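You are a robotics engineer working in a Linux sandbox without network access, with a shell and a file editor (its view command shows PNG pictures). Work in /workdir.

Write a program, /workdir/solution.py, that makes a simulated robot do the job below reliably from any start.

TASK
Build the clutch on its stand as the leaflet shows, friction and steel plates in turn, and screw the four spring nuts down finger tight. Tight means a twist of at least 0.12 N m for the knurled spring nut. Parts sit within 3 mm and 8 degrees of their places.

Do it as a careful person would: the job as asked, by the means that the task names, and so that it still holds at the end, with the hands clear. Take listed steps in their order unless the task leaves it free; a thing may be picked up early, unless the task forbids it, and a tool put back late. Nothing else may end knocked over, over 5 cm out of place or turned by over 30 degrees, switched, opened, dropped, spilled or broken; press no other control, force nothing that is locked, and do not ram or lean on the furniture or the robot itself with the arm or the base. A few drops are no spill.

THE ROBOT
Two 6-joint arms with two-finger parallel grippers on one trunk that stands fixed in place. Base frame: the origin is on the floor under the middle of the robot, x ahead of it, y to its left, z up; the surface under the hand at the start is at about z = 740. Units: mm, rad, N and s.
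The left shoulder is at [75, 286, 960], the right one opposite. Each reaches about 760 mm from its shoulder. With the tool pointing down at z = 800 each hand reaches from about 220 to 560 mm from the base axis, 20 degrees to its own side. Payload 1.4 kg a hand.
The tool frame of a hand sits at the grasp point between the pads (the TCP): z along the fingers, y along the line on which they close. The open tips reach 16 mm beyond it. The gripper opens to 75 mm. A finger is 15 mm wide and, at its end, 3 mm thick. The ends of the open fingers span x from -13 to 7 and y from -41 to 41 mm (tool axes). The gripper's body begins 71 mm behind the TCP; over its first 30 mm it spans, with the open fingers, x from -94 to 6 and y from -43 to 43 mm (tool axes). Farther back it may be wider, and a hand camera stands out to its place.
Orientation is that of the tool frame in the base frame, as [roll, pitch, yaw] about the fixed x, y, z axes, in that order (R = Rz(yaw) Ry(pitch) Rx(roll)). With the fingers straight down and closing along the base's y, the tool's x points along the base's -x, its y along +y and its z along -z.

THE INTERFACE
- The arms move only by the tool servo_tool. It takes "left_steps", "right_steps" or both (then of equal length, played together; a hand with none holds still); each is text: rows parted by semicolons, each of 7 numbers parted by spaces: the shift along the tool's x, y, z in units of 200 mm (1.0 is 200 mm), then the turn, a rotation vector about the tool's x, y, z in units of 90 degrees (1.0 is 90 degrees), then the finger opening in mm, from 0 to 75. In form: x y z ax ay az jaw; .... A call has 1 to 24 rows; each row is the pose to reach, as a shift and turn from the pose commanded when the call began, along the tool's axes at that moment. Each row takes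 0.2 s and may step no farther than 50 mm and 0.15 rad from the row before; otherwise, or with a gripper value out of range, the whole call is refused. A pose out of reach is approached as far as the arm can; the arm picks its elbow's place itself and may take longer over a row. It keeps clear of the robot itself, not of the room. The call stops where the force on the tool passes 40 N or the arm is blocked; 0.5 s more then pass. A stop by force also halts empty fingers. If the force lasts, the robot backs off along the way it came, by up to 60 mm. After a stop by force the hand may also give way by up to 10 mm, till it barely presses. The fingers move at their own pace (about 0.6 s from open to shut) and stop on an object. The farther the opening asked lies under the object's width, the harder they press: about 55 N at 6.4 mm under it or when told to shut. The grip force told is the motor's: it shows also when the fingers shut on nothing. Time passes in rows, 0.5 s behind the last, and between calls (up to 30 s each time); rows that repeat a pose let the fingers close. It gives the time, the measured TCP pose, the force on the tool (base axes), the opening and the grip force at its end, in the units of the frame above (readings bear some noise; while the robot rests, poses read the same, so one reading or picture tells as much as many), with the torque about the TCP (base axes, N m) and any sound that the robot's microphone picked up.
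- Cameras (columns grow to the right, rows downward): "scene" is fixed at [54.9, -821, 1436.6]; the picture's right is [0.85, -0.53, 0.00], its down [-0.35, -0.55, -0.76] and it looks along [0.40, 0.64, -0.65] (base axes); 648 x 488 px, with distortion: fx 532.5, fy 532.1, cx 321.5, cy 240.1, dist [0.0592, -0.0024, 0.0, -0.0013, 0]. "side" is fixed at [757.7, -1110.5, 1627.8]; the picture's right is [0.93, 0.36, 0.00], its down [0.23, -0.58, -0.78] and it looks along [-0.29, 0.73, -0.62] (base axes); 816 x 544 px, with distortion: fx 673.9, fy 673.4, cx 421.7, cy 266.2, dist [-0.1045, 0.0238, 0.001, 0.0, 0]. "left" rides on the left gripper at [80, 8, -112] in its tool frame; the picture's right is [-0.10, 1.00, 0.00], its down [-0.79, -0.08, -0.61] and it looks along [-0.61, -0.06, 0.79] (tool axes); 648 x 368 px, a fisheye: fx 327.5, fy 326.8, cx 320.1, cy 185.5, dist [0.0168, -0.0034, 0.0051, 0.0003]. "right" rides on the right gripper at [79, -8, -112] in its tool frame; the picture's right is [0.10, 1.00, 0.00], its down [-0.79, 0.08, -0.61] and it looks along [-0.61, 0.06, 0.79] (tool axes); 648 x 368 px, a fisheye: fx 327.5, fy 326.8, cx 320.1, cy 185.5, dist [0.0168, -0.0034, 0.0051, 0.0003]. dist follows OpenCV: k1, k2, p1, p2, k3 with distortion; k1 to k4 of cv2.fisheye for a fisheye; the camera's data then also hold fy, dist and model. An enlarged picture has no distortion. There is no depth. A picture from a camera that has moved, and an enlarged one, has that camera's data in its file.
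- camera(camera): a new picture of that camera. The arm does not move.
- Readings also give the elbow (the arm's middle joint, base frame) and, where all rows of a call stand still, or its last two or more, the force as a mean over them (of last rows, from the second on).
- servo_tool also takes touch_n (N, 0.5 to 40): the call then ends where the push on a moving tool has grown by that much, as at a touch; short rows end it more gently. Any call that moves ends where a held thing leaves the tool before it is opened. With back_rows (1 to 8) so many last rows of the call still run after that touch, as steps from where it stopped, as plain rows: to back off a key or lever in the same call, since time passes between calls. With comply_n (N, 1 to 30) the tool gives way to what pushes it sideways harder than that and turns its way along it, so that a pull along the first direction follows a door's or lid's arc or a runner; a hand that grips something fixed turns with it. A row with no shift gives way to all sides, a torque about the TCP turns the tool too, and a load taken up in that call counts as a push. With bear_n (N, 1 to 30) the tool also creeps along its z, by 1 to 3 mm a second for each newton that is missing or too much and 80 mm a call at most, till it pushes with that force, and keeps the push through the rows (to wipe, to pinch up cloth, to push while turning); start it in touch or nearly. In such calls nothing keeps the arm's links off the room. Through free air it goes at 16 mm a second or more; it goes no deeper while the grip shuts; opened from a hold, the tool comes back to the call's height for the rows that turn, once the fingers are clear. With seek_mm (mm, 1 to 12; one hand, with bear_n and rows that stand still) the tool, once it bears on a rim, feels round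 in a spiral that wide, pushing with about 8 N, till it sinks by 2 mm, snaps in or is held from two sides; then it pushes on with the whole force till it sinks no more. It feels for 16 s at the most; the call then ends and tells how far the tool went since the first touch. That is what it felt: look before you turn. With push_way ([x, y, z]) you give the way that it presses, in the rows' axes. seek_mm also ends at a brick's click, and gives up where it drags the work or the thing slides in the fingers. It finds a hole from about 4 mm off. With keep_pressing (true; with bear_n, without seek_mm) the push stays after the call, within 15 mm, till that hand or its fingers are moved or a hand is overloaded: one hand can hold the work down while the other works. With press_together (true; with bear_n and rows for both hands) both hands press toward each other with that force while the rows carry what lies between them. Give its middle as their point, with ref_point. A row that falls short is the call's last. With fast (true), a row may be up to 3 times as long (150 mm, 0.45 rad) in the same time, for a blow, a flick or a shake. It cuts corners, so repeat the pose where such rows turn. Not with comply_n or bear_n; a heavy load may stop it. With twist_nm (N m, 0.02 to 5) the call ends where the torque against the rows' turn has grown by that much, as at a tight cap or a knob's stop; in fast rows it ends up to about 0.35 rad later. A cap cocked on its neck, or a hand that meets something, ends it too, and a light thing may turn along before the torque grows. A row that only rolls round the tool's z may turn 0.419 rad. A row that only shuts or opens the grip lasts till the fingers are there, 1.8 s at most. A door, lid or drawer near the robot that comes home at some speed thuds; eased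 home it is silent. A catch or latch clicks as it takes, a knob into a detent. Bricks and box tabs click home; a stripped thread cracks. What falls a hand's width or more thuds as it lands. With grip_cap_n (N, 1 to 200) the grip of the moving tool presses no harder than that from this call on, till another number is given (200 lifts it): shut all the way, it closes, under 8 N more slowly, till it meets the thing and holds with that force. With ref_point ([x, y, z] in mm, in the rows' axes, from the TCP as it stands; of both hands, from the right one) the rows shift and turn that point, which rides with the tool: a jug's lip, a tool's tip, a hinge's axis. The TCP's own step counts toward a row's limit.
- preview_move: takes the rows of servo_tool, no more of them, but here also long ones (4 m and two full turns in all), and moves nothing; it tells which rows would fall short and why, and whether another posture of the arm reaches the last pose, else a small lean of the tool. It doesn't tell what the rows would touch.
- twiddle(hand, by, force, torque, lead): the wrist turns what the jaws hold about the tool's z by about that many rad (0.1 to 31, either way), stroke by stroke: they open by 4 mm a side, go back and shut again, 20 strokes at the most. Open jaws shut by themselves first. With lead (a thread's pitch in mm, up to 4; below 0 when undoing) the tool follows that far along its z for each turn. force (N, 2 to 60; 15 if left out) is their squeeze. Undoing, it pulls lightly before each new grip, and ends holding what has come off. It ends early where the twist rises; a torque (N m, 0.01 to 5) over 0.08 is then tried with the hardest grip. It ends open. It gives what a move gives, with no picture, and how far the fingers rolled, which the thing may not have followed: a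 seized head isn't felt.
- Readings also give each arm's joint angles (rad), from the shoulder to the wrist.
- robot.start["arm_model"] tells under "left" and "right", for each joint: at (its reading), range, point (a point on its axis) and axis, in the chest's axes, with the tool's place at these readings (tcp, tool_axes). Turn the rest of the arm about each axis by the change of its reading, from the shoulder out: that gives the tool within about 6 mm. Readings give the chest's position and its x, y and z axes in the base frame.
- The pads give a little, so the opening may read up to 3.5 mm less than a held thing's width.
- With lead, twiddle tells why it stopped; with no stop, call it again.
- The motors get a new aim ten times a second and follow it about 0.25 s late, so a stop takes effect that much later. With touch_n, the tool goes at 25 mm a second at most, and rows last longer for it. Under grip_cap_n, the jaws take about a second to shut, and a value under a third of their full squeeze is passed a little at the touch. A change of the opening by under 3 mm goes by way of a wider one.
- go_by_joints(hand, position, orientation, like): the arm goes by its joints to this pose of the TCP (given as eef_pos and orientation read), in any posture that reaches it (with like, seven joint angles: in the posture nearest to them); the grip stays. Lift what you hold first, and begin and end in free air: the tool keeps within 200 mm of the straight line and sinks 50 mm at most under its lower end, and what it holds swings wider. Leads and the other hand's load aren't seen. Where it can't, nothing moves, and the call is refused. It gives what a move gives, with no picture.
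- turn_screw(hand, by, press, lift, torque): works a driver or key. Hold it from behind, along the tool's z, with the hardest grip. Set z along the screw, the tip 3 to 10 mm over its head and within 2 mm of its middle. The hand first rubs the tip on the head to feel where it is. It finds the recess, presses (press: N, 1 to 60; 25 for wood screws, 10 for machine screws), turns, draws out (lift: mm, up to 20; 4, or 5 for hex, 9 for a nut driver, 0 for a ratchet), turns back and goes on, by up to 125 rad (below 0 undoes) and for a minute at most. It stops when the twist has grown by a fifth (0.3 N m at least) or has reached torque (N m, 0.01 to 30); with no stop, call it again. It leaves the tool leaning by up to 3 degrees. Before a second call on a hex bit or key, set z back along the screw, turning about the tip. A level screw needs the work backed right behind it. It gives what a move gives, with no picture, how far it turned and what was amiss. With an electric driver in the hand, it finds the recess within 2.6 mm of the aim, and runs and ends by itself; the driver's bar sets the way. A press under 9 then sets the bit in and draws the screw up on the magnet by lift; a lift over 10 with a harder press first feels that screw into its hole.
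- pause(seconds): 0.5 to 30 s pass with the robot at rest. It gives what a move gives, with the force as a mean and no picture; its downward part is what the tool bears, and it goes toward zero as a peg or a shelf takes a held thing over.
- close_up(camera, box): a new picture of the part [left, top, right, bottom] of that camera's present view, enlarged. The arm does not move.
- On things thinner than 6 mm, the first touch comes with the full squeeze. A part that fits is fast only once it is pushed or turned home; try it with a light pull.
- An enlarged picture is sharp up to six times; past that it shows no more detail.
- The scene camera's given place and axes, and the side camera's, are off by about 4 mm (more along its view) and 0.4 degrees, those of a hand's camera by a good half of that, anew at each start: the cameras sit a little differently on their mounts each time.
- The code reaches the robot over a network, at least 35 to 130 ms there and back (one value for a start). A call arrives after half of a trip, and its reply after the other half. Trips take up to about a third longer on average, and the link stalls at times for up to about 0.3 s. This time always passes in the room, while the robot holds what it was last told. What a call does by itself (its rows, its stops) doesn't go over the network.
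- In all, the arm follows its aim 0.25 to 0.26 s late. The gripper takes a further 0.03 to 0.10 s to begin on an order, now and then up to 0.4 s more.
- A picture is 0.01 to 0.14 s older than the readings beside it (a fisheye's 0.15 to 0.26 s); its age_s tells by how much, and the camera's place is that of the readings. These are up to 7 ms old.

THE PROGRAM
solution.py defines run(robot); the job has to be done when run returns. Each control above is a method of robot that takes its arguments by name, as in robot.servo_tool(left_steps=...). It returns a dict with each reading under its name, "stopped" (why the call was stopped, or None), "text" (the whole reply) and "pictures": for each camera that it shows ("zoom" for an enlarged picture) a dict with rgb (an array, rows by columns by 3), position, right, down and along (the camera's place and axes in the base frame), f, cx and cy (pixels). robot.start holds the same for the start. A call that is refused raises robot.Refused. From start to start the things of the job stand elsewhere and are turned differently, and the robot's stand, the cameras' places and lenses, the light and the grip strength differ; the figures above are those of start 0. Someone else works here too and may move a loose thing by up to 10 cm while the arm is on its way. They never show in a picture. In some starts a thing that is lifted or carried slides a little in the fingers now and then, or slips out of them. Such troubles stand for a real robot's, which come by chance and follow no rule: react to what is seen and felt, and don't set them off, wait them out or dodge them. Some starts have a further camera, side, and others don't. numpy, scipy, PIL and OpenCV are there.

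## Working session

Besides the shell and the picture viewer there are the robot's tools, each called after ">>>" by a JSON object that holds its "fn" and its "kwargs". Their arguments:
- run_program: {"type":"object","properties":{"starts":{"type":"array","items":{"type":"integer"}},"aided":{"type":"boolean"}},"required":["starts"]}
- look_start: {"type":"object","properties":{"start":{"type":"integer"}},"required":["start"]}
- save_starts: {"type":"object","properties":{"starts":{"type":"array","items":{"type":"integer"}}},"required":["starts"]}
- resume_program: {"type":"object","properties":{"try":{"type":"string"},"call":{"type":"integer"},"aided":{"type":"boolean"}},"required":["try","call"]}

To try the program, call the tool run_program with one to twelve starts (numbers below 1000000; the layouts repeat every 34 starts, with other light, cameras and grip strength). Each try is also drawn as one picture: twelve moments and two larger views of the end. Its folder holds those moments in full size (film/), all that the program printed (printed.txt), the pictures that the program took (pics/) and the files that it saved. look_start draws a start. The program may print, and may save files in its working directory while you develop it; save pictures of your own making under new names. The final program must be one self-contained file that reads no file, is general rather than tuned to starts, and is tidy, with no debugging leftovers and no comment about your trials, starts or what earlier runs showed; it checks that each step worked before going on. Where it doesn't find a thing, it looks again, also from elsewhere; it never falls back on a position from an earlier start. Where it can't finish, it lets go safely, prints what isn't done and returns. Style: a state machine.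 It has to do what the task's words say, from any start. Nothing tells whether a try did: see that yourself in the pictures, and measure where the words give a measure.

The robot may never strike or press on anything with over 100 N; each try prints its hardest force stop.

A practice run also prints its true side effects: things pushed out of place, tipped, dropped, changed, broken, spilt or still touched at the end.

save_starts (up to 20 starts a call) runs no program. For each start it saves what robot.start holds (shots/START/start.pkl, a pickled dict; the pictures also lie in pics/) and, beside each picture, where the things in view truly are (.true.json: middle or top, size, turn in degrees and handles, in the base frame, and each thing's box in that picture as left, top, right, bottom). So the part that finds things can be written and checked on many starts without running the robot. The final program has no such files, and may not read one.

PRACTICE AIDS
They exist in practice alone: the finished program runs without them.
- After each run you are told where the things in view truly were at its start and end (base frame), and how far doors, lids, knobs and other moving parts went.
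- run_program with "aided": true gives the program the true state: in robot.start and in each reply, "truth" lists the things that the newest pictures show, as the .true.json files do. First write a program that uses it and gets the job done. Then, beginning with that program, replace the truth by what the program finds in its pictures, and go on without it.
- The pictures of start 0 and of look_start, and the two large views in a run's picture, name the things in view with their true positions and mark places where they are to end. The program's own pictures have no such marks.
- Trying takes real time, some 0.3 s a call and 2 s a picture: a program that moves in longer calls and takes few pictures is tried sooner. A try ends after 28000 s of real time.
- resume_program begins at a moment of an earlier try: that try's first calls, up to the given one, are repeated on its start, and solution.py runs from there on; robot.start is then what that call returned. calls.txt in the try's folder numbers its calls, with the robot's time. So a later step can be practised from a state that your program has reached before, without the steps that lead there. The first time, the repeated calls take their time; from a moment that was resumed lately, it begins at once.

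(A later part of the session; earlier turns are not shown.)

```bash
cd /workdir; cat src/e_room.py src/f_finding.py
```

```text
# ---------------------------------------------------------------------------
# The room: what stands where, and how much space it leaves the hand.
# ---------------------------------------------------------------------------

BLADE = np.array([(6.5, -60), (6, 15.5), (-4, 15.5), (-94, -42)])  # a finger's outline in the tool's x and z


def pinch_point(tilt, reach):
    """The middle of the pads, in the tool's frame, at reach above their lowest point."""
    height = BLADE @ -np.array([np.sin(tilt * DEG), np.cos(tilt * DEG)])
    low = height.argmin()
    sides = [np.arange(low, -1, -1), np.arange(low, len(BLADE))]
    x, z = np.mean([[np.interp(height[low] + reach, height[side], BLADE[side, k]) for k in (0, 1)]
                    for side in sides], axis=0)
    return np.array([x, 0, z])


def hand_points(opening):
    """Points on the fingers, the gripper's body and the camera, in the tool's frame."""
    along = np.array([0, 0.04, 0.08, 0.13, 0.2, 0.28, 0.36, 0.45, 0.55, 0.7, 0.85, 1])[:, None]
    x, z = np.vstack([BLADE[1] + along * (BLADE[0] - BLADE[1]), BLADE[2] + along * (BLADE[3] - BLADE[2]),
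                      np.c_[np.zeros(7), np.linspace(15.5, -44, 7)]]).T
    back = np.interp(-z, [-15.5, 0, 12, 30, 48], [2.6, 5, 7, 14.5, 22])
    blades = [np.c_[x, side * (opening / 2 + y) + 0 * x, z] for side in (-1, 1) for y in (0, back)]
    body = [(x, y, z) for x in (-94, -44, 8) for y in (-60, -30, 0, 30, 60) for z in (-55, -100)]
    camera = [(x, y, z) for x, z in ((50, -95), (80, -100), (102, -118), (95, -135)) for y in (-30, -10, 10, 30)]
    wrist = [(-44 + 45 * np.cos(a), 45 * np.sin(a), z) for a in np.arange(6) * np.pi / 3 for z in (-150, -240)]
    return np.vstack(blades + [body, camera, wrist])


def gap(aside, above):
    """The distance to a solid, from how far a point is beside it and above it. Below 0 is inside."""
    return np.hypot(np.maximum(aside, 0), np.maximum(above, 0)) + np.minimum(np.maximum(aside, above), 0)


def beside(box, points):
    return np.maximum(abs(points[..., 0] - box[0]) - box[2], abs(points[..., 1] - box[1]) - box[3])


def floor_at(point):
    return BOARD_TOP if beside(BOARD, point) < 0 else TABLE_TOP


class Part:
    def __init__(self, kind, T, match=0.0):
        self.kind, self.T, self.match = kind, T, match

    @property
    def middle(self):
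        return carry(self.T, EZ * self.kind.height / 2)

    @property
    def upright(self):
        return tilt_of(self.T) < 12

    @property
    def skin(self):
        return carry(self.T, self.kind.skin)

    def distance(self, points):
        x, y, z = carry(inv(self.T), points).T
        cx, cy, inner, outer, bottom, top = self.kind.bulk.T[..., None]
        radius = np.hypot(x - cx, y - cy)
        aside = np.maximum(radius - outer, np.where(inner > 0, inner - radius, -np.inf))
        return gap(aside, z - top if self.upright else np.maximum(z - top, bottom - z)).min(0)


class Room:
    """The bench and the parts: loose ones, and those built onto the stand."""

    BASE = 0, 0, 61, 61, BOARD_TOP, 0
    SHAFT = [ring(0, 20.8, 0, 10), ring(0, 8.4, 0, 42.5)]
    TRUNK = 174, 480, 945  # the arms' controller keeps the hands out of this box, in the robot's frame
    ROOMY = 25             # more clearance than this is of no account
    CRUISE = 45            # no loose part is taller, wherever it may have been put

    def __init__(self):
        self.loose, self.built = [], []
        self.trunk = ORIGIN
        self.leaflet = None

    def fitted(self, kind):
        return [part for part in self.built if part.kind is kind]

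    def behind_leaflet(self, points):
        """How far points lie behind the plane of the leaning leaflet, and how far beside it."""
        x, y, z = np.moveaxis(carry(inv(self.leaflet[0]), points), -1, 0)
        return x - 0.34 * z, abs(y) - self.leaflet[1]

    def clearance(self, points, floor):
        """For each set of points, the least distance to the things that rise above floor."""
        shape, points = points.shape[:-1], points.reshape(-1, 3)
        _, y, z = points.T
        tx, ty, tz = carry(inv(self.trunk), points).T
        least = np.minimum(gap(np.minimum(y + BOARD[3] + 150, BOARD[3] + 45 - y), z - 90),
                           gap(np.maximum(tx - self.TRUNK[0], abs(ty) - self.TRUNK[1]), tz - self.TRUNK[2]) + 4)
        if floor < TABLE_TOP:
            least = np.minimum(least, z - TABLE_TOP)
        if self.leaflet:
            behind, aside = self.behind_leaflet(points)
            least = np.minimum(least, gap(np.maximum(-behind, aside), z - 300))
        low = np.flatnonzero(z < 75 + self.ROOMY)
        points, nearest = points[low], least[low]
        x, y, z = points.T
        for box in [BOARD, BLOCK, self.BASE] + RAILS:
            near = (beside(box, points) < self.ROOMY) & (box[5] > floor)
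            nearest[near] = np.minimum(nearest[near], gap(beside(box, points[near]), z[near] - box[5]))
        for cx, cy, _, outer, _, top in PEGS + [PEDESTAL] + self.SHAFT:
            nearest = np.minimum(nearest, gap(np.hypot(x - cx, y - cy) - outer, z - top))
        for part in self.loose + self.built:
            cx, cy, cz = part.middle
            near = np.maximum.reduce([abs(x - cx), abs(y - cy), z - cz]) < part.kind.radius + self.ROOMY + 3
            nearest[near] = np.minimum(nearest[near], part.distance(points[near]))
        least[low] = nearest
        return least.reshape(shape).min(-1)

    def space(self, poses, points, floor=-np.inf):
        """The clearance of points that ride with the tool, at each of the poses."""
        poses = np.array(poses).reshape(-1, 4, 4)
        return self.clearance(points @ poses[:, :3, :3].transpose(0, 2, 1) + poses[:, None, :3, 3], floor)

    def route(self, arm, goal, points):
        """Link angles that lead the arm to the pose goal, as low as leaves it clear of the room."""
        def leeway(poses):
            lowest = (poses[:, 2, :3] @ points.T).min(1) + poses[:, 2, 3]
            return np.minimum(self.space(poses, points), lowest - self.CRUISE + 22)

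        start, end = arm.tool, arm.angles_for([goal])[0]
        ends = np.array([start, goal])
        needed = leeway(ends) - 1
        best = -np.inf, None
        for rise in (0, 20, 45, 75, 110, 150, 200):
            height = min(start[2, 3], goal[2, 3]) + rise
            path = [arm.links] + [q for T in ends for q in self.above(arm, T, height)] + [end]
            fine = np.vstack([np.linspace(a, b, int(np.abs(b - a).max() / (1.5 * DEG)) + 2)
                              for a, b in zip(path, path[1:])])
            poses = arm.tool_at(fine)
            away = norm(poses[:, None, :3, 3] - ends[:, :3, 3], axis=2)
            spare = (leeway(poses) - np.minimum((needed + away / 4).min(1), 22)).min()
            if spare >= 0:
                return path[1:]
            if spare > best[0]:
                best = spare, path[1:]
        if best[0] < -12:
            raise Trouble("no clear way for the arm")
        return best[1]

    @staticmethod
    def above(arm, T, height):
        """The link angles, if any, for a pose that high over T, drawn in or out as far as reach demands."""
        if height < T[2, 3] + 5:
            return []
        outward = carry(spin(arm.bearing(T[:3, 3])), EX)
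        lift = EZ * (height - T[2, 3])
        q, spare = arm.solve([pose(lift + outward * d) @ T for d in (0, -15, 15, -30, 30, -50, -80, -120)])
        return list(q[spare > 0][:1])


# ---------------------------------------------------------------------------
# Finding things: the board, the leaflet and the loose parts in a picture.
# ---------------------------------------------------------------------------

FIXTURE = alone(STAND) + alone(TRAY)


def register(view, body, pivot, doubt, span, grain=0.8):
    """Corrects the view's camera pose by a body whose place is known. Tells the correction and the fit."""
    fit = locate(view, [(shape, pose(-pivot) @ T) for shape, T in body], pose(pivot), doubt, span, grain=grain, tries=3)
    correction = pose(pivot) @ inv(fit.T) if fit.match > 0.2 else ORIGIN
    view.eye = correction @ view.eye
    view.hand = [(shape, correction @ T) for shape, T in view.hand]
    return correction, fit


def tints(rgb):
    """The logarithms of red to green and of blue to green, and of green."""
    red, green, blue = np.moveaxis(np.log(rgb + 4), -1, 0)
    return red - green, blue - green, green


def from_above(view, xs, ys, z):
    """The picture laid out on a level grid, and where the grid is in sight."""
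    points = np.stack(np.broadcast_arrays(xs[:, None], ys, z), -1)
    flat = points.reshape(-1, 3)
    return view.sample(view.rgb, view.project(flat).reshape(len(xs), -1, 2)), view.shows(flat).reshape(len(xs), -1)


def find_leaflet(views):
    """The pose of the middle of the leaflet's foot and half its width, from where table turns to paper."""
    xs, ys, feet = np.arange(98.0, 280, 2), np.arange(-450.0, 450, 6), []
    for view in views:
        rgb, seen = from_above(view, xs, ys, TABLE_TOP)
        red, blue, level = tints(rgb)
        grey = seen & (abs(red) < 0.13) & (abs(blue) < 0.15)
        step = grey[6:] & grey[:-6] & (level[6:] - level[:-6] > 0.25)
        feet += [(xs[column.argmax() + 5], y) for column, y in zip(step.T, ys) if column.any()]
    if len(feet) < 20:
        return None
    feet = np.array(feet)
    turned = [carry(spin(-yaw), np.c_[feet, 0 * feet[:, 0]]) for yaw in range(-30, 31)]
    votes = np.array([(abs(p[:, :1] - xs) < 3.5).sum(0) for p in turned])
    k, column = np.unravel_index(votes.argmax(), votes.shape)
    x, y, _ = turned[k][abs(turned[k][:, 0] - xs[column]) < 5].T
    ends = np.percentile(y, (2, 98))
    return spin(k - 30) @ pose((np.median(x) - 2, ends.mean(), TABLE_TOP)), np.ptp(ends) / 2 + 30


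def on_bench(room, point):
    behind, aside = room.behind_leaflet(point) if room.leaflet else (-1, 0)
    return beside(BOARD, point) < 110 and point[0] > BOARD[0] - BOARD[2] - 55 and (behind < 4 or aside > 0)


def circles(view, room):
    """Places where the picture shows a circle as big as one of the large parts."""
    xs, ys, z = np.arange(-340.0, 240, 2), np.arange(-560.0, 560, 2), BOARD_TOP + 6
    rgb, seen = from_above(view, xs, ys, z)
    tone = 8 * np.sqrt(rgb + 6)
    gx, gy = cv2.Sobel(tone, -1, 0, 1) / 4, cv2.Sobel(tone, -1, 1, 0) / 4
    slope = np.sqrt((gx ** 2 + gy ** 2).sum(2))
    weight = cv2.erode(seen.astype(np.float32), None) / (slope + 1) / (slope + 12)
    dx, dy = np.mgrid[-32:33, -32:33] * 2.0
    angle, score = 2 * np.arctan2(dy, dx), 0
    for radius in (49.5, 58):
        band = np.exp(-0.5 * ((np.hypot(dx, dy) - radius) / 1.8) ** 2)
        parts = ((gx ** 2 - gy ** 2, np.cos(angle)), (2 * gx * gy, np.sin(angle)))
        score = np.maximum(score, sum(cv2.filter2D(g.sum(2) * weight, -1, band * k / band.sum()) for g, k in parts))
    rows, columns = np.nonzero((score == cv2.dilate(score, np.ones((41, 41)))) & (score > 0.2))
    places = [np.array([xs[i], ys[j], z]) for i, j in zip(rows, columns)]
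    return [place for place in places if on_bench(room, place) and norm(place[:2]) > 70]


def looks_like(view, part):
    """Whether the part's rim has the colour of its kind, and its middle is solid or open as it should be."""
    a = np.arange(0, 2 * np.pi, 0.1)
    woody = []
    for radius in (44, 24):
        points = carry(part.T, np.c_[radius * np.cos(a), radius * np.sin(a), 3 + 0 * a])
        points = points[view.shows(points)]
        if len(points) < 12:
            return False
        woody.append(np.median(tints(view.sample(view.rgb, view.project(points)[None]))[0]) > 0.1)
    return woody[0] == (part.kind is FRICTION_PLATE) and (part.kind in PLATES or not woody[1])


def large_parts(view, room):
    parts = []
    for place in circles(view, room):
        rough = []
        for kind in (BASKET, HUB, PRESSURE_PLATE) + PLATES:
            guess = pose((*place[:2], floor_at(place) + 5 * (kind in PLATES)))
            fits = scan(view, alone(kind.shape), [guess @ spin(a) for a in range(0, kind.period, 5)], 22, 1.5)
            rough += [Part(kind, fit.T, fit.match) for fit in fits[:1] if looks_like(view, Part(kind, fit.T))]
        found = []
        for part in sorted(rough, key=lambda part: -part.match)[:2]:
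            expected = rested(view, part, floor_at(part.middle) + 5 * (part.kind in PLATES))
            fit = locate(view, alone(part.kind.shape), expected, [5, 5, 4, 1, 1, 5], 5, (-3, 3), 1, 3)
            found.append(Part(part.kind, pose(fit.T[:3, 3]) @ spin(yaw_of(fit.T)), fit.match))
        if found and best_of(found).match > 0.28:
            parts.append(best_of(found))
    return parts


def rested(view, part, floor):
    """The part's pose after sliding along the line of sight till its lowest point is at floor."""
    sight = part.middle - view.eye[:3, 3]
    return pose(sight * (floor - part.skin[:, 2].min()) / sight[2]) @ part.T


def support(kind, middle, leaning):
    """The height of what a small part with its middle there would rest on."""
    if beside(Room.BASE, middle) < 0:
        return 0
    if kind is WASHER and norm(middle[:2] - PEDESTAL[:2]) < 20:
        return PEDESTAL[5]
    return BOARD_TOP if beside(BOARD, middle) < (-2 if leaning else 3) else TABLE_TOP


def attitudes(kind, view, pixel):
    """The ways in which a small part seen at a pixel may rest: its pose, doubt and handicap."""
    ways = [(0, 0, 0.5, 0)] + [(0, 180, 0.5, 0.02)] * (kind is PIN)
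    if kind is not WASHER:
        ways += [(yaw, 76 if kind is PIN else 90, 1, 0.02) for yaw in range(0, 360 if kind is PIN else 180, 20)]
    ways += [(yaw, 35, 10, 0.05) for yaw in range(0, 360, 45) if kind is not PIN]
    for yaw, tilt, lean, handicap in ways:
        centred = spin(yaw) @ pose(R=rot(EY * tilt * DEG)) @ pose(-EZ * kind.height / 2)
        for floor in (TABLE_TOP, BOARD_TOP, PEDESTAL[5], 0):
            middle = view.at_height(pixel, floor - carry(centred, kind.skin)[:, 2].min())[0]
            if support(kind, middle, lean > 1) == floor:
                yield pose(middle) @ centred, [6, 6, 1.5, lean, lean, 10], handicap


def explain(view, kinds, blob, clear):
    """The small part that best accounts for a patch of colour."""
    def merit(kind, fit, handicap):
        skin = carry(fit.T, kind.skin)
        hidden = TRAY.hides(view.eye[:3, 3], skin + 2 * EZ)
        hull = view.silhouette(skin if hidden.all() else skin[~hidden]) & clear
        return (fit.match + (hull & blob).sum() / (hull | blob).sum()) / 2 - handicap

    guesses = [(merit(kind, fit, handicap), kind, fit.T, expected, doubt, handicap)
               for kind in kinds for expected, doubt, handicap in attitudes(kind, view, np.argwhere(blob).mean(0)[::-1])
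               for fit in scan(view, alone(kind.shape), [expected], 7, 0.5)]
    guesses.sort(key=lambda guess: -guess[0])
    parts = []
    for _, kind, T, expected, doubt, handicap in guesses[:5] + [guess for guess in guesses[5:] if not guess[5]]:
        fit = refine(view, alone(kind.shape), T, expected, doubt, (5, 3, 2))
        parts.append(Part(kind, fit.T, merit(kind, fit, handicap)))
    return best_of(parts) if parts else None


def colour_masks(view, scale):
    """For each colour of small part: its kinds, where the picture shows it, and whether larger things have it too."""
    red, blue, level = tints(view.rgb)
    small = cv2.resize((level * 40).astype(np.uint8), None, fx=0.25, fy=0.25, interpolation=cv2.INTER_AREA)
    shade = cv2.resize(cv2.medianBlur(small, 2 * int(7 * scale) + 1), tuple(view.size)) / 40 - level
    return [([NUT], blue - red > 0.55, False),
            ([SPRING, BUSH], (blue < -0.6) & (red < 0.35 - blue / 5), False),
            ([BEARING], (red > 0.36) & (blue > -0.7) & (red + blue / 2 > 0.2), True),
            ([PIN, WASHER], (shade > 0.9) | (shade > 0.4) & (red < 0.1) & (blue > -0.12), True)]


def small_parts(view, room, large):
    def disc(radius):
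        return cv2.getStructuringElement(cv2.MORPH_ELLIPSE, (2 * int(radius * scale) + 1,) * 2)

    def outside(solids, margin):
        masks = [view.silhouette(points) for points in solids]
        return cv2.dilate(np.any(masks, 0).astype(np.uint8), disc(margin)) == 0

    scale = view.scale(view.at_height(view.size * (0.5, 0.3), BOARD_TOP)[0])
    clear = outside([carry(T, shape.creases[:, :3]) for shape, T in view.hand[:2]], 1.5)
    parts = []
    for kinds, mask, common in colour_masks(view, scale):
        covers = [part.skin for part in room.built if common or part.kind in kinds]
        if common:
            covers += [part.skin for part in large + parts] + [cuboid(*Room.BASE), cuboid(*BLOCK)]
        if covers:
            mask &= outside(covers, 3)
        mask = cv2.morphologyEx((mask & clear).astype(np.uint8), cv2.MORPH_CLOSE, disc(1.2))
        cv2.drawContours(mask, cv2.findContours(mask, cv2.RETR_EXTERNAL, cv2.CHAIN_APPROX_SIMPLE)[0], -1, 1, -1)
        count, labels = cv2.connectedComponents(cv2.morphologyEx(mask, cv2.MORPH_OPEN, disc(3.5)))
        for blob in [labels == k for k in range(1, count)]:
            while blob.any():
                place = view.at_height(np.argwhere(blob).mean(0)[::-1], BOARD_TOP)[0]
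                if not on_bench(room, place) or not 90 < blob.sum() / view.scale(place) ** 2 < 1800:
                    break
                part = explain(view, kinds, blob, clear)
                if part is None or part.match < 0.35 or not view.silhouette(part.skin)[blob].any():
                    break
                parts.append(part)
                rest = blob & ~view.silhouette(part.skin)
                blob = cv2.morphologyEx(rest.astype(np.uint8), cv2.MORPH_OPEN, disc(3.5)) > 0
    return parts


def plain(view, part):
    """Whether the picture could not miss the part, were it there."""
    return view.scale(part.middle) > 2 and view.shows(part.skin).mean() > 0.8


def detect(view, room):
    """The loose parts in a picture. The less of a part is in sight, and the farther off, the less it counts."""
    view.neighbours = []
    large = large_parts(view, room)
    view.neighbours = FIXTURE
    small = small_parts(view, room, large + [part for part in room.loose if part.kind.large and not plain(view, part)])
    view.neighbours = []
    for part in large + small:
        part.match *= (0.5 + view.shows(part.skin).mean() / 2) * min(1, view.scale(part.middle) / 1.4) ** 0.3
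    return large + small


def distinct(parts):
    """The likeliest of the parts, such that no two are in one place."""
    kept = []
    for part in sorted(parts, key=lambda part: -part.match):
        if all(norm((part.middle - other.middle)[:2]) > 0.8 * (part.kind.radius + other.kind.radius)
               or part.kind.large != other.kind.large and {part.kind, other.kind}.isdisjoint((PIN, BEARING))
               for other in kept):
            kept.append(part)
    return kept
```

```bash
cd /workdir; cat src/g_plan.py src/h_rig.py
```

```text
# ---------------------------------------------------------------------------
# Planning: the leaflet's steps, how to take hold of a part, and where to bring it.
# ---------------------------------------------------------------------------

class Step:
    """One part to fit, with the heights of its underside.

    seat: where it belongs. gate: where it meets the rim that it has to pass, if it is held
    till then. release: the range in which to let it go. within: how well to aim, in mm.
    mate: the part whose place and turn it has to follow.
    """

    def __init__(self, kind, seat, gate, release, within, mate=None):
        self.kind, self.seat, self.gate, self.release, self.within, self.mate = kind, seat, gate, release, within, mate

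    def datum(self, room):
        T = room.fitted(self.mate)[0].T if self.mate else ORIGIN
        return pose((*T[:2, 3], self.seat)) @ spin(yaw_of(T))

    def places(self, room):
        """The places that are free for the part, in the datum's frame."""
        if self.kind not in (SPRING, NUT):
            return [ORIGIN]
        places = [pose((*post, 0)) for post in POSTS]
        return [T for T in places
                if all(norm((self.datum(room) @ T - part.T)[:2, 3]) > 12 for part in room.fitted(self.kind))]


STEPS = [
    Step(BUSH, 10, 39, (11.5, 20), 0.8),
    Step(BASKET, 10, 28.5, (11.5, 15), 1.5),
    Step(WASHER, 28.2, 39, (31.5, 36), 1.2),
    Step(HUB, 19.3, 30, (21, 25), 0.8),
    Step(FRICTION_PLATE, 22.8, None, (39.5, 47), 1.0, BASKET),
    Step(STEEL_PLATE, 25.6, None, (39.5, 47), 1.0, HUB),
    Step(FRICTION_PLATE, 27.3, None, (39.5, 47), 1.0, BASKET),
    Step(STEEL_PLATE, 30.1, None, (39.5, 47), 1.0, HUB),
    Step(FRICTION_PLATE, 32, None, (39.5, 47), 1.0, BASKET),
    Step(PRESSURE_PLATE, 35, 71.8, (55, 66), 1.2, HUB),
    Step(BEARING, 47.2, 52, (49.5, 53.5), 0.7, PRESSURE_PLATE),
    *[Step(SPRING, 42, 71.8, (44, 58), 1.3, HUB)] * 4,
    *[Step(NUT, 60.5, 71.8, (68.5, 72), 0.7, HUB)] * 4,
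    Step(PIN, 45, 55.2, (46, 52), 0.6, BEARING),
]

TILTS = -25, -12, 0, 15, 30, 45
GAP = 5.5       # between each open finger and the part that it is about to take
LET_GO = 2.5    # between each finger and the part that it has let go of
RIGHTING = {BUSH: 28, SPRING: 20, NUT: 28, BEARING: 35, WASHER: 35, PIN: 8}  # let go at this tilt, it still stands up


class Grasp:
    """A tool pose in a part's frame, the part's width between the pads, and what speaks against it."""

    def __init__(self, local, width, gap, handicap):
        self.local, self.width, self.handicap = local, width, handicap
        self.opening = min(75, width + 2 * gap)


class Plan:
    """Which arm takes which part, and how. spot is the tool pose that sets it down, if it isn't to be fitted yet."""

    def __init__(self, rating, arm, part, grasp=None, spot=None):
        self.rating, self.arm, self.part, self.grasp, self.spot = rating, arm, part, grasp, spot


def hand_tilt(T):
    return np.arctan2(-T[..., 2, 0], -T[..., 2, 2]) / DEG


def hand_yaw(T):
    return np.arctan2(-T[..., 0, 1], T[..., 1, 1]) / DEG


def pinches(part):
    """Where a part can be pinched as it lies: the point, the hand's yaw, the width and the fingers' reach."""
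    kind, yaw = part.kind, yaw_of(part.T)
    if kind in PLATES:
        rims = [(0, 39.8, 54.9), (22.5, 39.8, 49.5)] if kind is FRICTION_PLATE else [(15, 36.2, 49.4), (0, 39.4, 49.4)]
        return [(carry(part.T @ spin(a), ((inner + outer) / 2, 0, kind.pinch)), yaw + a + turn, outer - inner, kind.reach)
                for first, inner, outer in rims for a in np.arange(first, 360, kind.period) for turn in (-90, 90)]
    point = carry(part.T, EZ * kind.pinch) if part.upright or kind is PIN else part.middle
    if part.upright or tilt_of(part.T) > 165:
        yaws = yaw + np.arange(45, 360, 90) if kind is HUB else np.arange(0, 360, 15)
        return [(point, a, kind.width, kind.reach if part.upright else 2) for a in yaws]
    along = np.arctan2(part.T[1, 2], part.T[0, 2]) / DEG
    found = [(point, along + turn, kind.width, 5) for turn in (0, 180)]
    if abs(tilt_of(part.T) - 90) < 20:
        found += [(part.middle, along + turn, kind.height, 5) for turn in (-90, 90)]
    return found


def grasps(part, cramped):
    """The ways to take a part; where it is cramped, also shallower, off centre or with less of a gap."""
    shallower = 3 if part.kind in PLATES or not part.upright else 2 if part.kind is PIN else min(part.kind.height / 3, 6)
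    ways = [(0, 0, GAP)]
    if cramped:
        ways = [(up, along, gap) for up in (0, shallower) for along in (0, -3, 3)[:1 if part.kind.large else 3]
                for gap in (GAP, 3.5)]
    back, found = inv(part.T), []
    for point, yaw, width, reach in pinches(part):
        for tilt in TILTS:
            tool = hand_pose(point, yaw, tilt) @ pose(-pinch_point(tilt, reach))
            level = carry(spin(yaw), EX)
            found += [Grasp(back @ pose(up * EZ + along * level) @ tool, width, gap, 2 * (up > 0) + abs(along) / 2)
                      for up, along, gap in ways]
    return found


def rate(room, arm, poses, opening, floor=-np.inf):
    """How good each tool pose is: by clearance, reach to spare and an easy posture. Below 0 it won't do."""
    poses = np.array(poses)
    opening = np.broadcast_to(opening, len(poses))
    spare, space = arm.solve(poses)[1], np.full(len(poses), -10.0)
    for jaw in set(opening[spare > 0]):
        some = (spare > 0) & (opening == jaw)
        space[some] = room.space(poses[some], hand_points(jaw), floor)
    askew = np.abs(wrap(hand_yaw(poses) - arm.bearing(poses[0, :3, 3]))) / 60 + np.abs(hand_tilt(poses) - 15) / 25
    return np.where(space > 0, 5 + 2.5 * np.minimum(space, 4) + np.minimum(spare, 12) / 4 - askew, space - 1)


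def best_place(room, arm, step, hold, width):
    """The place and turn, in the datum's frame, at which the arm best fits a part that it holds so; and its rating."""
    turns = np.arange(0, 360, 15 if step.kind is BASKET else step.kind.period or 15)
    places = np.array([place @ spin(turn) for place in step.places(room) for turn in turns])
    tools = raised(step.datum(room), step.release[1] - step.seat) @ places @ inv(hold)
    rating = rate(room, arm, tools, width + 2 * LET_GO)
    rating[arm.solve(raised(tools, (step.gate or 0) + 25 - min(step.gate or 0, step.release[1])))[1] < -1] = -10
    return places[rating.argmax()], rating.max()


def free_spots(room, arm, builder, part):
    """Clear places on the board that both arms reach, with ratings; the best few."""
    grid = np.array([(x, y, BOARD_TOP + 2.0) for x in range(-195, 70, 15) for y in range(-405, 410, 15)])
    room_for = part.kind.radius + (4 if part.kind.large else 16)
    a = np.arange(12) * np.pi / 6
    disc = np.vstack([np.c_[r * np.cos(a), r * np.sin(a), 0 * a] for r in np.linspace(3, room_for, 4)])
    space = np.minimum(room.clearance(grid[:, None] + disc, BOARD_TOP), -beside(BOARD, grid) - room_for)
    grid, rating = grid[space > 4], np.minimum(space[space > 4], 20) / 5
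    if not len(grid):
        return []
    top = np.array([0, 0, 70.0])
    tilts = np.array([0, 15, 30, 45])
    tilt = tilts[np.argmax(builder.solve([hand_pose(top, builder.bearing(top), t) for t in tilts])[1] > 5 - tilts / 4.4)]
    for hand, lean in ((builder, tilt), (arm, 45)):
        poses = np.array([hand_pose(point + 15 * EZ, hand.bearing(point), lean) for point in grid])
        spare = np.minimum(hand.solve(poses)[1], room.space(poses, hand_points(30)[-42:]))
        rating += np.where(spare > 0, np.minimum(spare, 15) / 4, -20)
    rating -= norm(grid - part.middle, axis=1) / 120
    spots = []
    for k in np.argsort(-rating):
        if rating[k] > -8 and len(spots) < 6 and all(norm(grid[k] - point) > 50 for point, _ in spots):
            spots.append((grid[k] - 2 * EZ, rating[k]))
    return spots


def best_spot(room, arm, spots, part, hold, width):
    """The tool pose that best sets down a part held so, and its rating.

    It is best left standing. One that lies may also be laid along the arm, to be stood up from there.
    """
    kind, poses, bonuses = part.kind, [], []
    for tilt in list(range(-30, 48, 5)) + [48] if not kind.large else [hand_tilt(part.T @ inv(hold))]:
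        T = hand_pose((0, 0, 0), 0, tilt) @ hold
        lean = tilt_of(T) if kind is PIN else min(tilt_of(T), 180 - tilt_of(T))
        if lean < RIGHTING.get(kind, 5):
            bonus, yaws = 6 - 2.5 * lean / RIGHTING.get(kind, 5), range(-90, 91, 30)
        elif abs(lean - 88) < 22 and not part.upright:
            along = np.arctan2(T[1, 2], T[0, 2]) / DEG
            bonus, yaws = -2 - abs(lean - 88) / 10, [wrap(-along + turn) for turn in (-20, 0, 20, 160, 180, 200)]
        else:
            continue
        drop = max(0.0, carry(T, kind.skin)[:, 2].min() - carry(hand_pose((0, 0, 0), 0, tilt), hand_points(0))[:, 2].min())
        if drop < 4.5:
            foot = np.r_[carry(T, EZ * kind.height / 2)[:2], carry(T, kind.skin)[:, 2].min() - drop]
            for point, rating in spots:
                poses += [pose(point) @ spin(arm.bearing(point) + yaw) @ hand_pose(-foot, 0, tilt) for yaw in yaws]
                bonuses += [bonus + rating / 2 - drop / 3] * len(yaws)
    if not poses:
        return None, -np.inf
    rating = rate(room, arm, poses, width + 2 * GAP, BOARD_TOP)
    rating = np.where(rating > 0, rating / 2 + bonuses, -np.inf)
    return poses[rating.argmax()], rating.max()


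def make_plan(room, arm, builder, step, part, misses):
    """The best that the arm can do with the part: fit it, or else bring it to where that is easier."""
    floor = support(part.kind, part.middle, not part.upright) if part.kind is not WASHER else floor_at(part.middle)
    best, spots = Plan(-np.inf, arm, part), None
    for cramped in (False, True):
        ways = grasps(part, cramped)
        tools = part.T @ np.array([grasp.local for grasp in ways])
        rating = rate(room, arm, tools, [grasp.opening for grasp in ways], floor)
        able = rating > 0
        rating -= [grasp.handicap for grasp in ways]
        for hand, tool in misses:
            alike = (norm(tools[:, :3, 3] - tool[:3, 3], axis=1) < 15) & (abs(wrap(hand_yaw(tools) - hand_yaw(tool), 180)) < 25)
            rating -= 4 * alike * (hand is arm)
        kinds = {}
        for k in np.argsort(-rating):
            if able[k]:
                sort = round(hand_tilt(tools[k])), ways[k].width, np.sign(np.round(ways[k].local[:3, 3] @ ways[k].local[:3, 1] / 20))
                kinds.setdefault(sort + (() if part.upright else (round(hand_yaw(tools[k]) / 45),)), k)
        for k in kinds.values() if part.upright else ():
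            if rating[k] + 10 > best.rating:
                placing = best_place(room, arm, step, inv(ways[k].local), ways[k].width)[1]
                if placing > 0 and min(rating[k], placing + 3) + 10 > best.rating:
                    best = Plan(min(rating[k], placing + 3) + 10, arm, part, ways[k])
        for k in list(kinds.values())[:10] if best.rating < 19 else ():
            spots = free_spots(room, arm, builder, part) if spots is None else spots
            spot, setting = best_spot(room, arm, spots, part, inv(ways[k].local), ways[k].width)
            if 0.6 * rating[k] + 0.5 * setting > best.rating:
                best = Plan(0.6 * rating[k] + 0.5 * setting, arm, part, ways[k], spot)
        if rating.max() > 13 and best.grasp:
            break
    return best


# ---------------------------------------------------------------------------
# The two arms in the room: getting about, and learning how the arms sit.
# ---------------------------------------------------------------------------

class Rig:
    SIGHT = np.array([-np.sin(22 * DEG), 0, np.cos(22 * DEG)])  # the camera's clearest way past the fingertips

    def __init__(self, robot):
        self.robot = robot
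        self.arms = self.right, self.left = Arm(robot, "right"), Arm(robot, "left")
        self.arm = self.left
        self.room = Room(pose((480, 0, 766)))
        self.held = self.hold = None
        self.sightings = []

    def points(self, jaw=None):
        """Points on the hand and on what it holds."""
        points = hand_points(max(jaw or 0, self.arm.opening))
        return np.vstack([points, carry(self.hold, self.held.skin())]) if self.held else points

    def go(self, goal, jaw=None):
        self.arm.rush(self.room.route(self.arm, goal, self.points(jaw)), jaw)

    def use(self, arm):
        """Changes to that arm, and parks the other one at its side."""
        if arm is not self.arm:
            side = 1 if self.arm is self.left else -1
            self.go(hand_pose((200, 560 * side, 1000), 60 * side))
            self.arm = arm

    def first_clear(self, poses, jaw=None, needed=10):
        for T in np.array(poses)[self.arm.solve(poses)[1] > 0]:
            if self.room.space(T, self.points(jaw))[0] > needed:
                return T
        raise Trouble("no clear pose within reach")

    def face(self, point, distance, yaw=None, tilt=5, jaw=None):
        """Brings the camera to look at a point from that far, about as yaw and tilt say."""
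        bearing = self.arm.bearing(point)
        yaw = bearing if yaw is None else yaw
        stances = [(far, share, more) for far in (1, 1.15, 0.88, 1.35) for share in (0, 0.3, 0.6, 1)
                   for more in (0, 10, -10, 20, -20, 30, 40) if -30 < tilt + more < 50]
        stances.sort(key=lambda s: 6 * abs(s[0] - 1) + 1.5 * s[1] + abs(s[2]) / 20)
        self.go(self.first_clear([
            hand_pose(point, yaw + share * wrap(bearing - yaw), tilt + more)
            @ pose(-self.arm.mount[:3, 3] - far * distance * self.SIGHT) for far, share, more in stances], jaw), jaw)

    def find_stand(self):
        """Looks over the bench for the stand's red base."""
        for x, y in ((480, 0), (480, -220), (480, 220), (330, -110), (330, 110), (620, 0)):
            self.face(np.array([x, y, 766.0]), 380)
            view = self.arm.look()
            red = view.rgb[..., 0] > 1.55 * view.rgb[..., 1:].max(2) + 5
            _, _, boxes, centres = cv2.connectedComponentsWithStats(red.astype(np.uint8))
            for k in np.argsort(-boxes[1:, 4])[:2] + 1:
                guess = pose(view.at_height(centres[k], 766)[0])
                fit = locate(view, alone(STAND), guess, [30, 30, 12, 6, 6, 20], 30, range(-40, 50, 10), 2.5, 8)
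                if fit.match > 0.3 and fit.count > 150:
                    self.room.stand = pose(fit.T[:3, 3]) @ spin(wrap(yaw_of(fit.T), 90))
                    return
        raise Trouble("the stand is not to be seen")

    def calibrate(self):
        """Views the stand from several postures, to learn how far the links lie from their readings."""
        arm, count = self.arm, 0
        stances = (0, 10, 0), (-35, 20, 10), (35, 20, -10), (0, -10, 0), (-50, 0, -15), (50, 0, 15), (0, 35, 0)
        for yaw, tilt, lean in stances:
            stand = self.room.stand
            poses = np.array([hand_pose(stand[:3, 3], arm.bearing(stand[:3, 3]) + yaw * k, tilt + more, lean * k)
                              @ pose((x, 0, -z)) for more in (0, 10, 20) for k in (1, 0.6)
                              for x, z in ((40, 135), (60, 190))])
            q, spare = arm.solve(poses)
            if spare.max() <= 0:
                continue
            arm.rush([q[np.argmax(spare > 0)]])
            view = arm.look(stand[:3, 3] + 10 * EZ, 125 if count < 2 else 100)
            rough = scan(view, alone(STAND), [stand @ spin(a) for a in (-6, 0, 6)], 70, 3, 2)[:3]
            fit = best_of(refine([view], alone(STAND), f.T, f.T, [20, 20, 20, 5, 5, 5], (24, 16, 10, 6, 3, 2, 2))
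                          for f in rough)
            if fit.match > 0.3:
                count += 1
                self.sightings.append((arm, arm.links, inv(view.eye) @ fit.T))
                self.adjust()
        if count < 3:
            raise Trouble("the %s camera does not see the stand well" % arm.side)

    def adjust(self):
        """Chooses the arms' errors and the stand's place so that all sightings of it agree."""
        def residuals(x):
            stand, errors = pose(x[18:21]) @ spin(x[21]), []
            for arm, links, seen in self.sightings:
                own = x[:9] if arm is self.right else x[9:18]
                T = pose(own[6:]) @ arm.chain.tool(links + own[:6] * DEG) @ arm.mount @ seen
                errors.append(step_to(stand, T) / ([2] * 3 + [0.4 * DEG] * 3))
            return np.r_[np.ravel(errors), x[:18] / np.tile([1, 1, 1, 4, 4, 4, 3, 3, 3], 2)]

        first = [np.r_[arm.offsets / DEG, arm.shift] for arm in self.arms]
        x = least_squares(residuals, np.r_[first[0], first[1], self.room.stand[:3, 3], yaw_of(self.room.stand)],
                          loss="soft_l1").x
        for arm, own in zip(self.arms, (x[:9], x[9:18])):
            arm.offsets, arm.shift = own[:6] * DEG, own[6:]
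        self.room.stand = pose(x[18:21]) @ spin(x[21])
```

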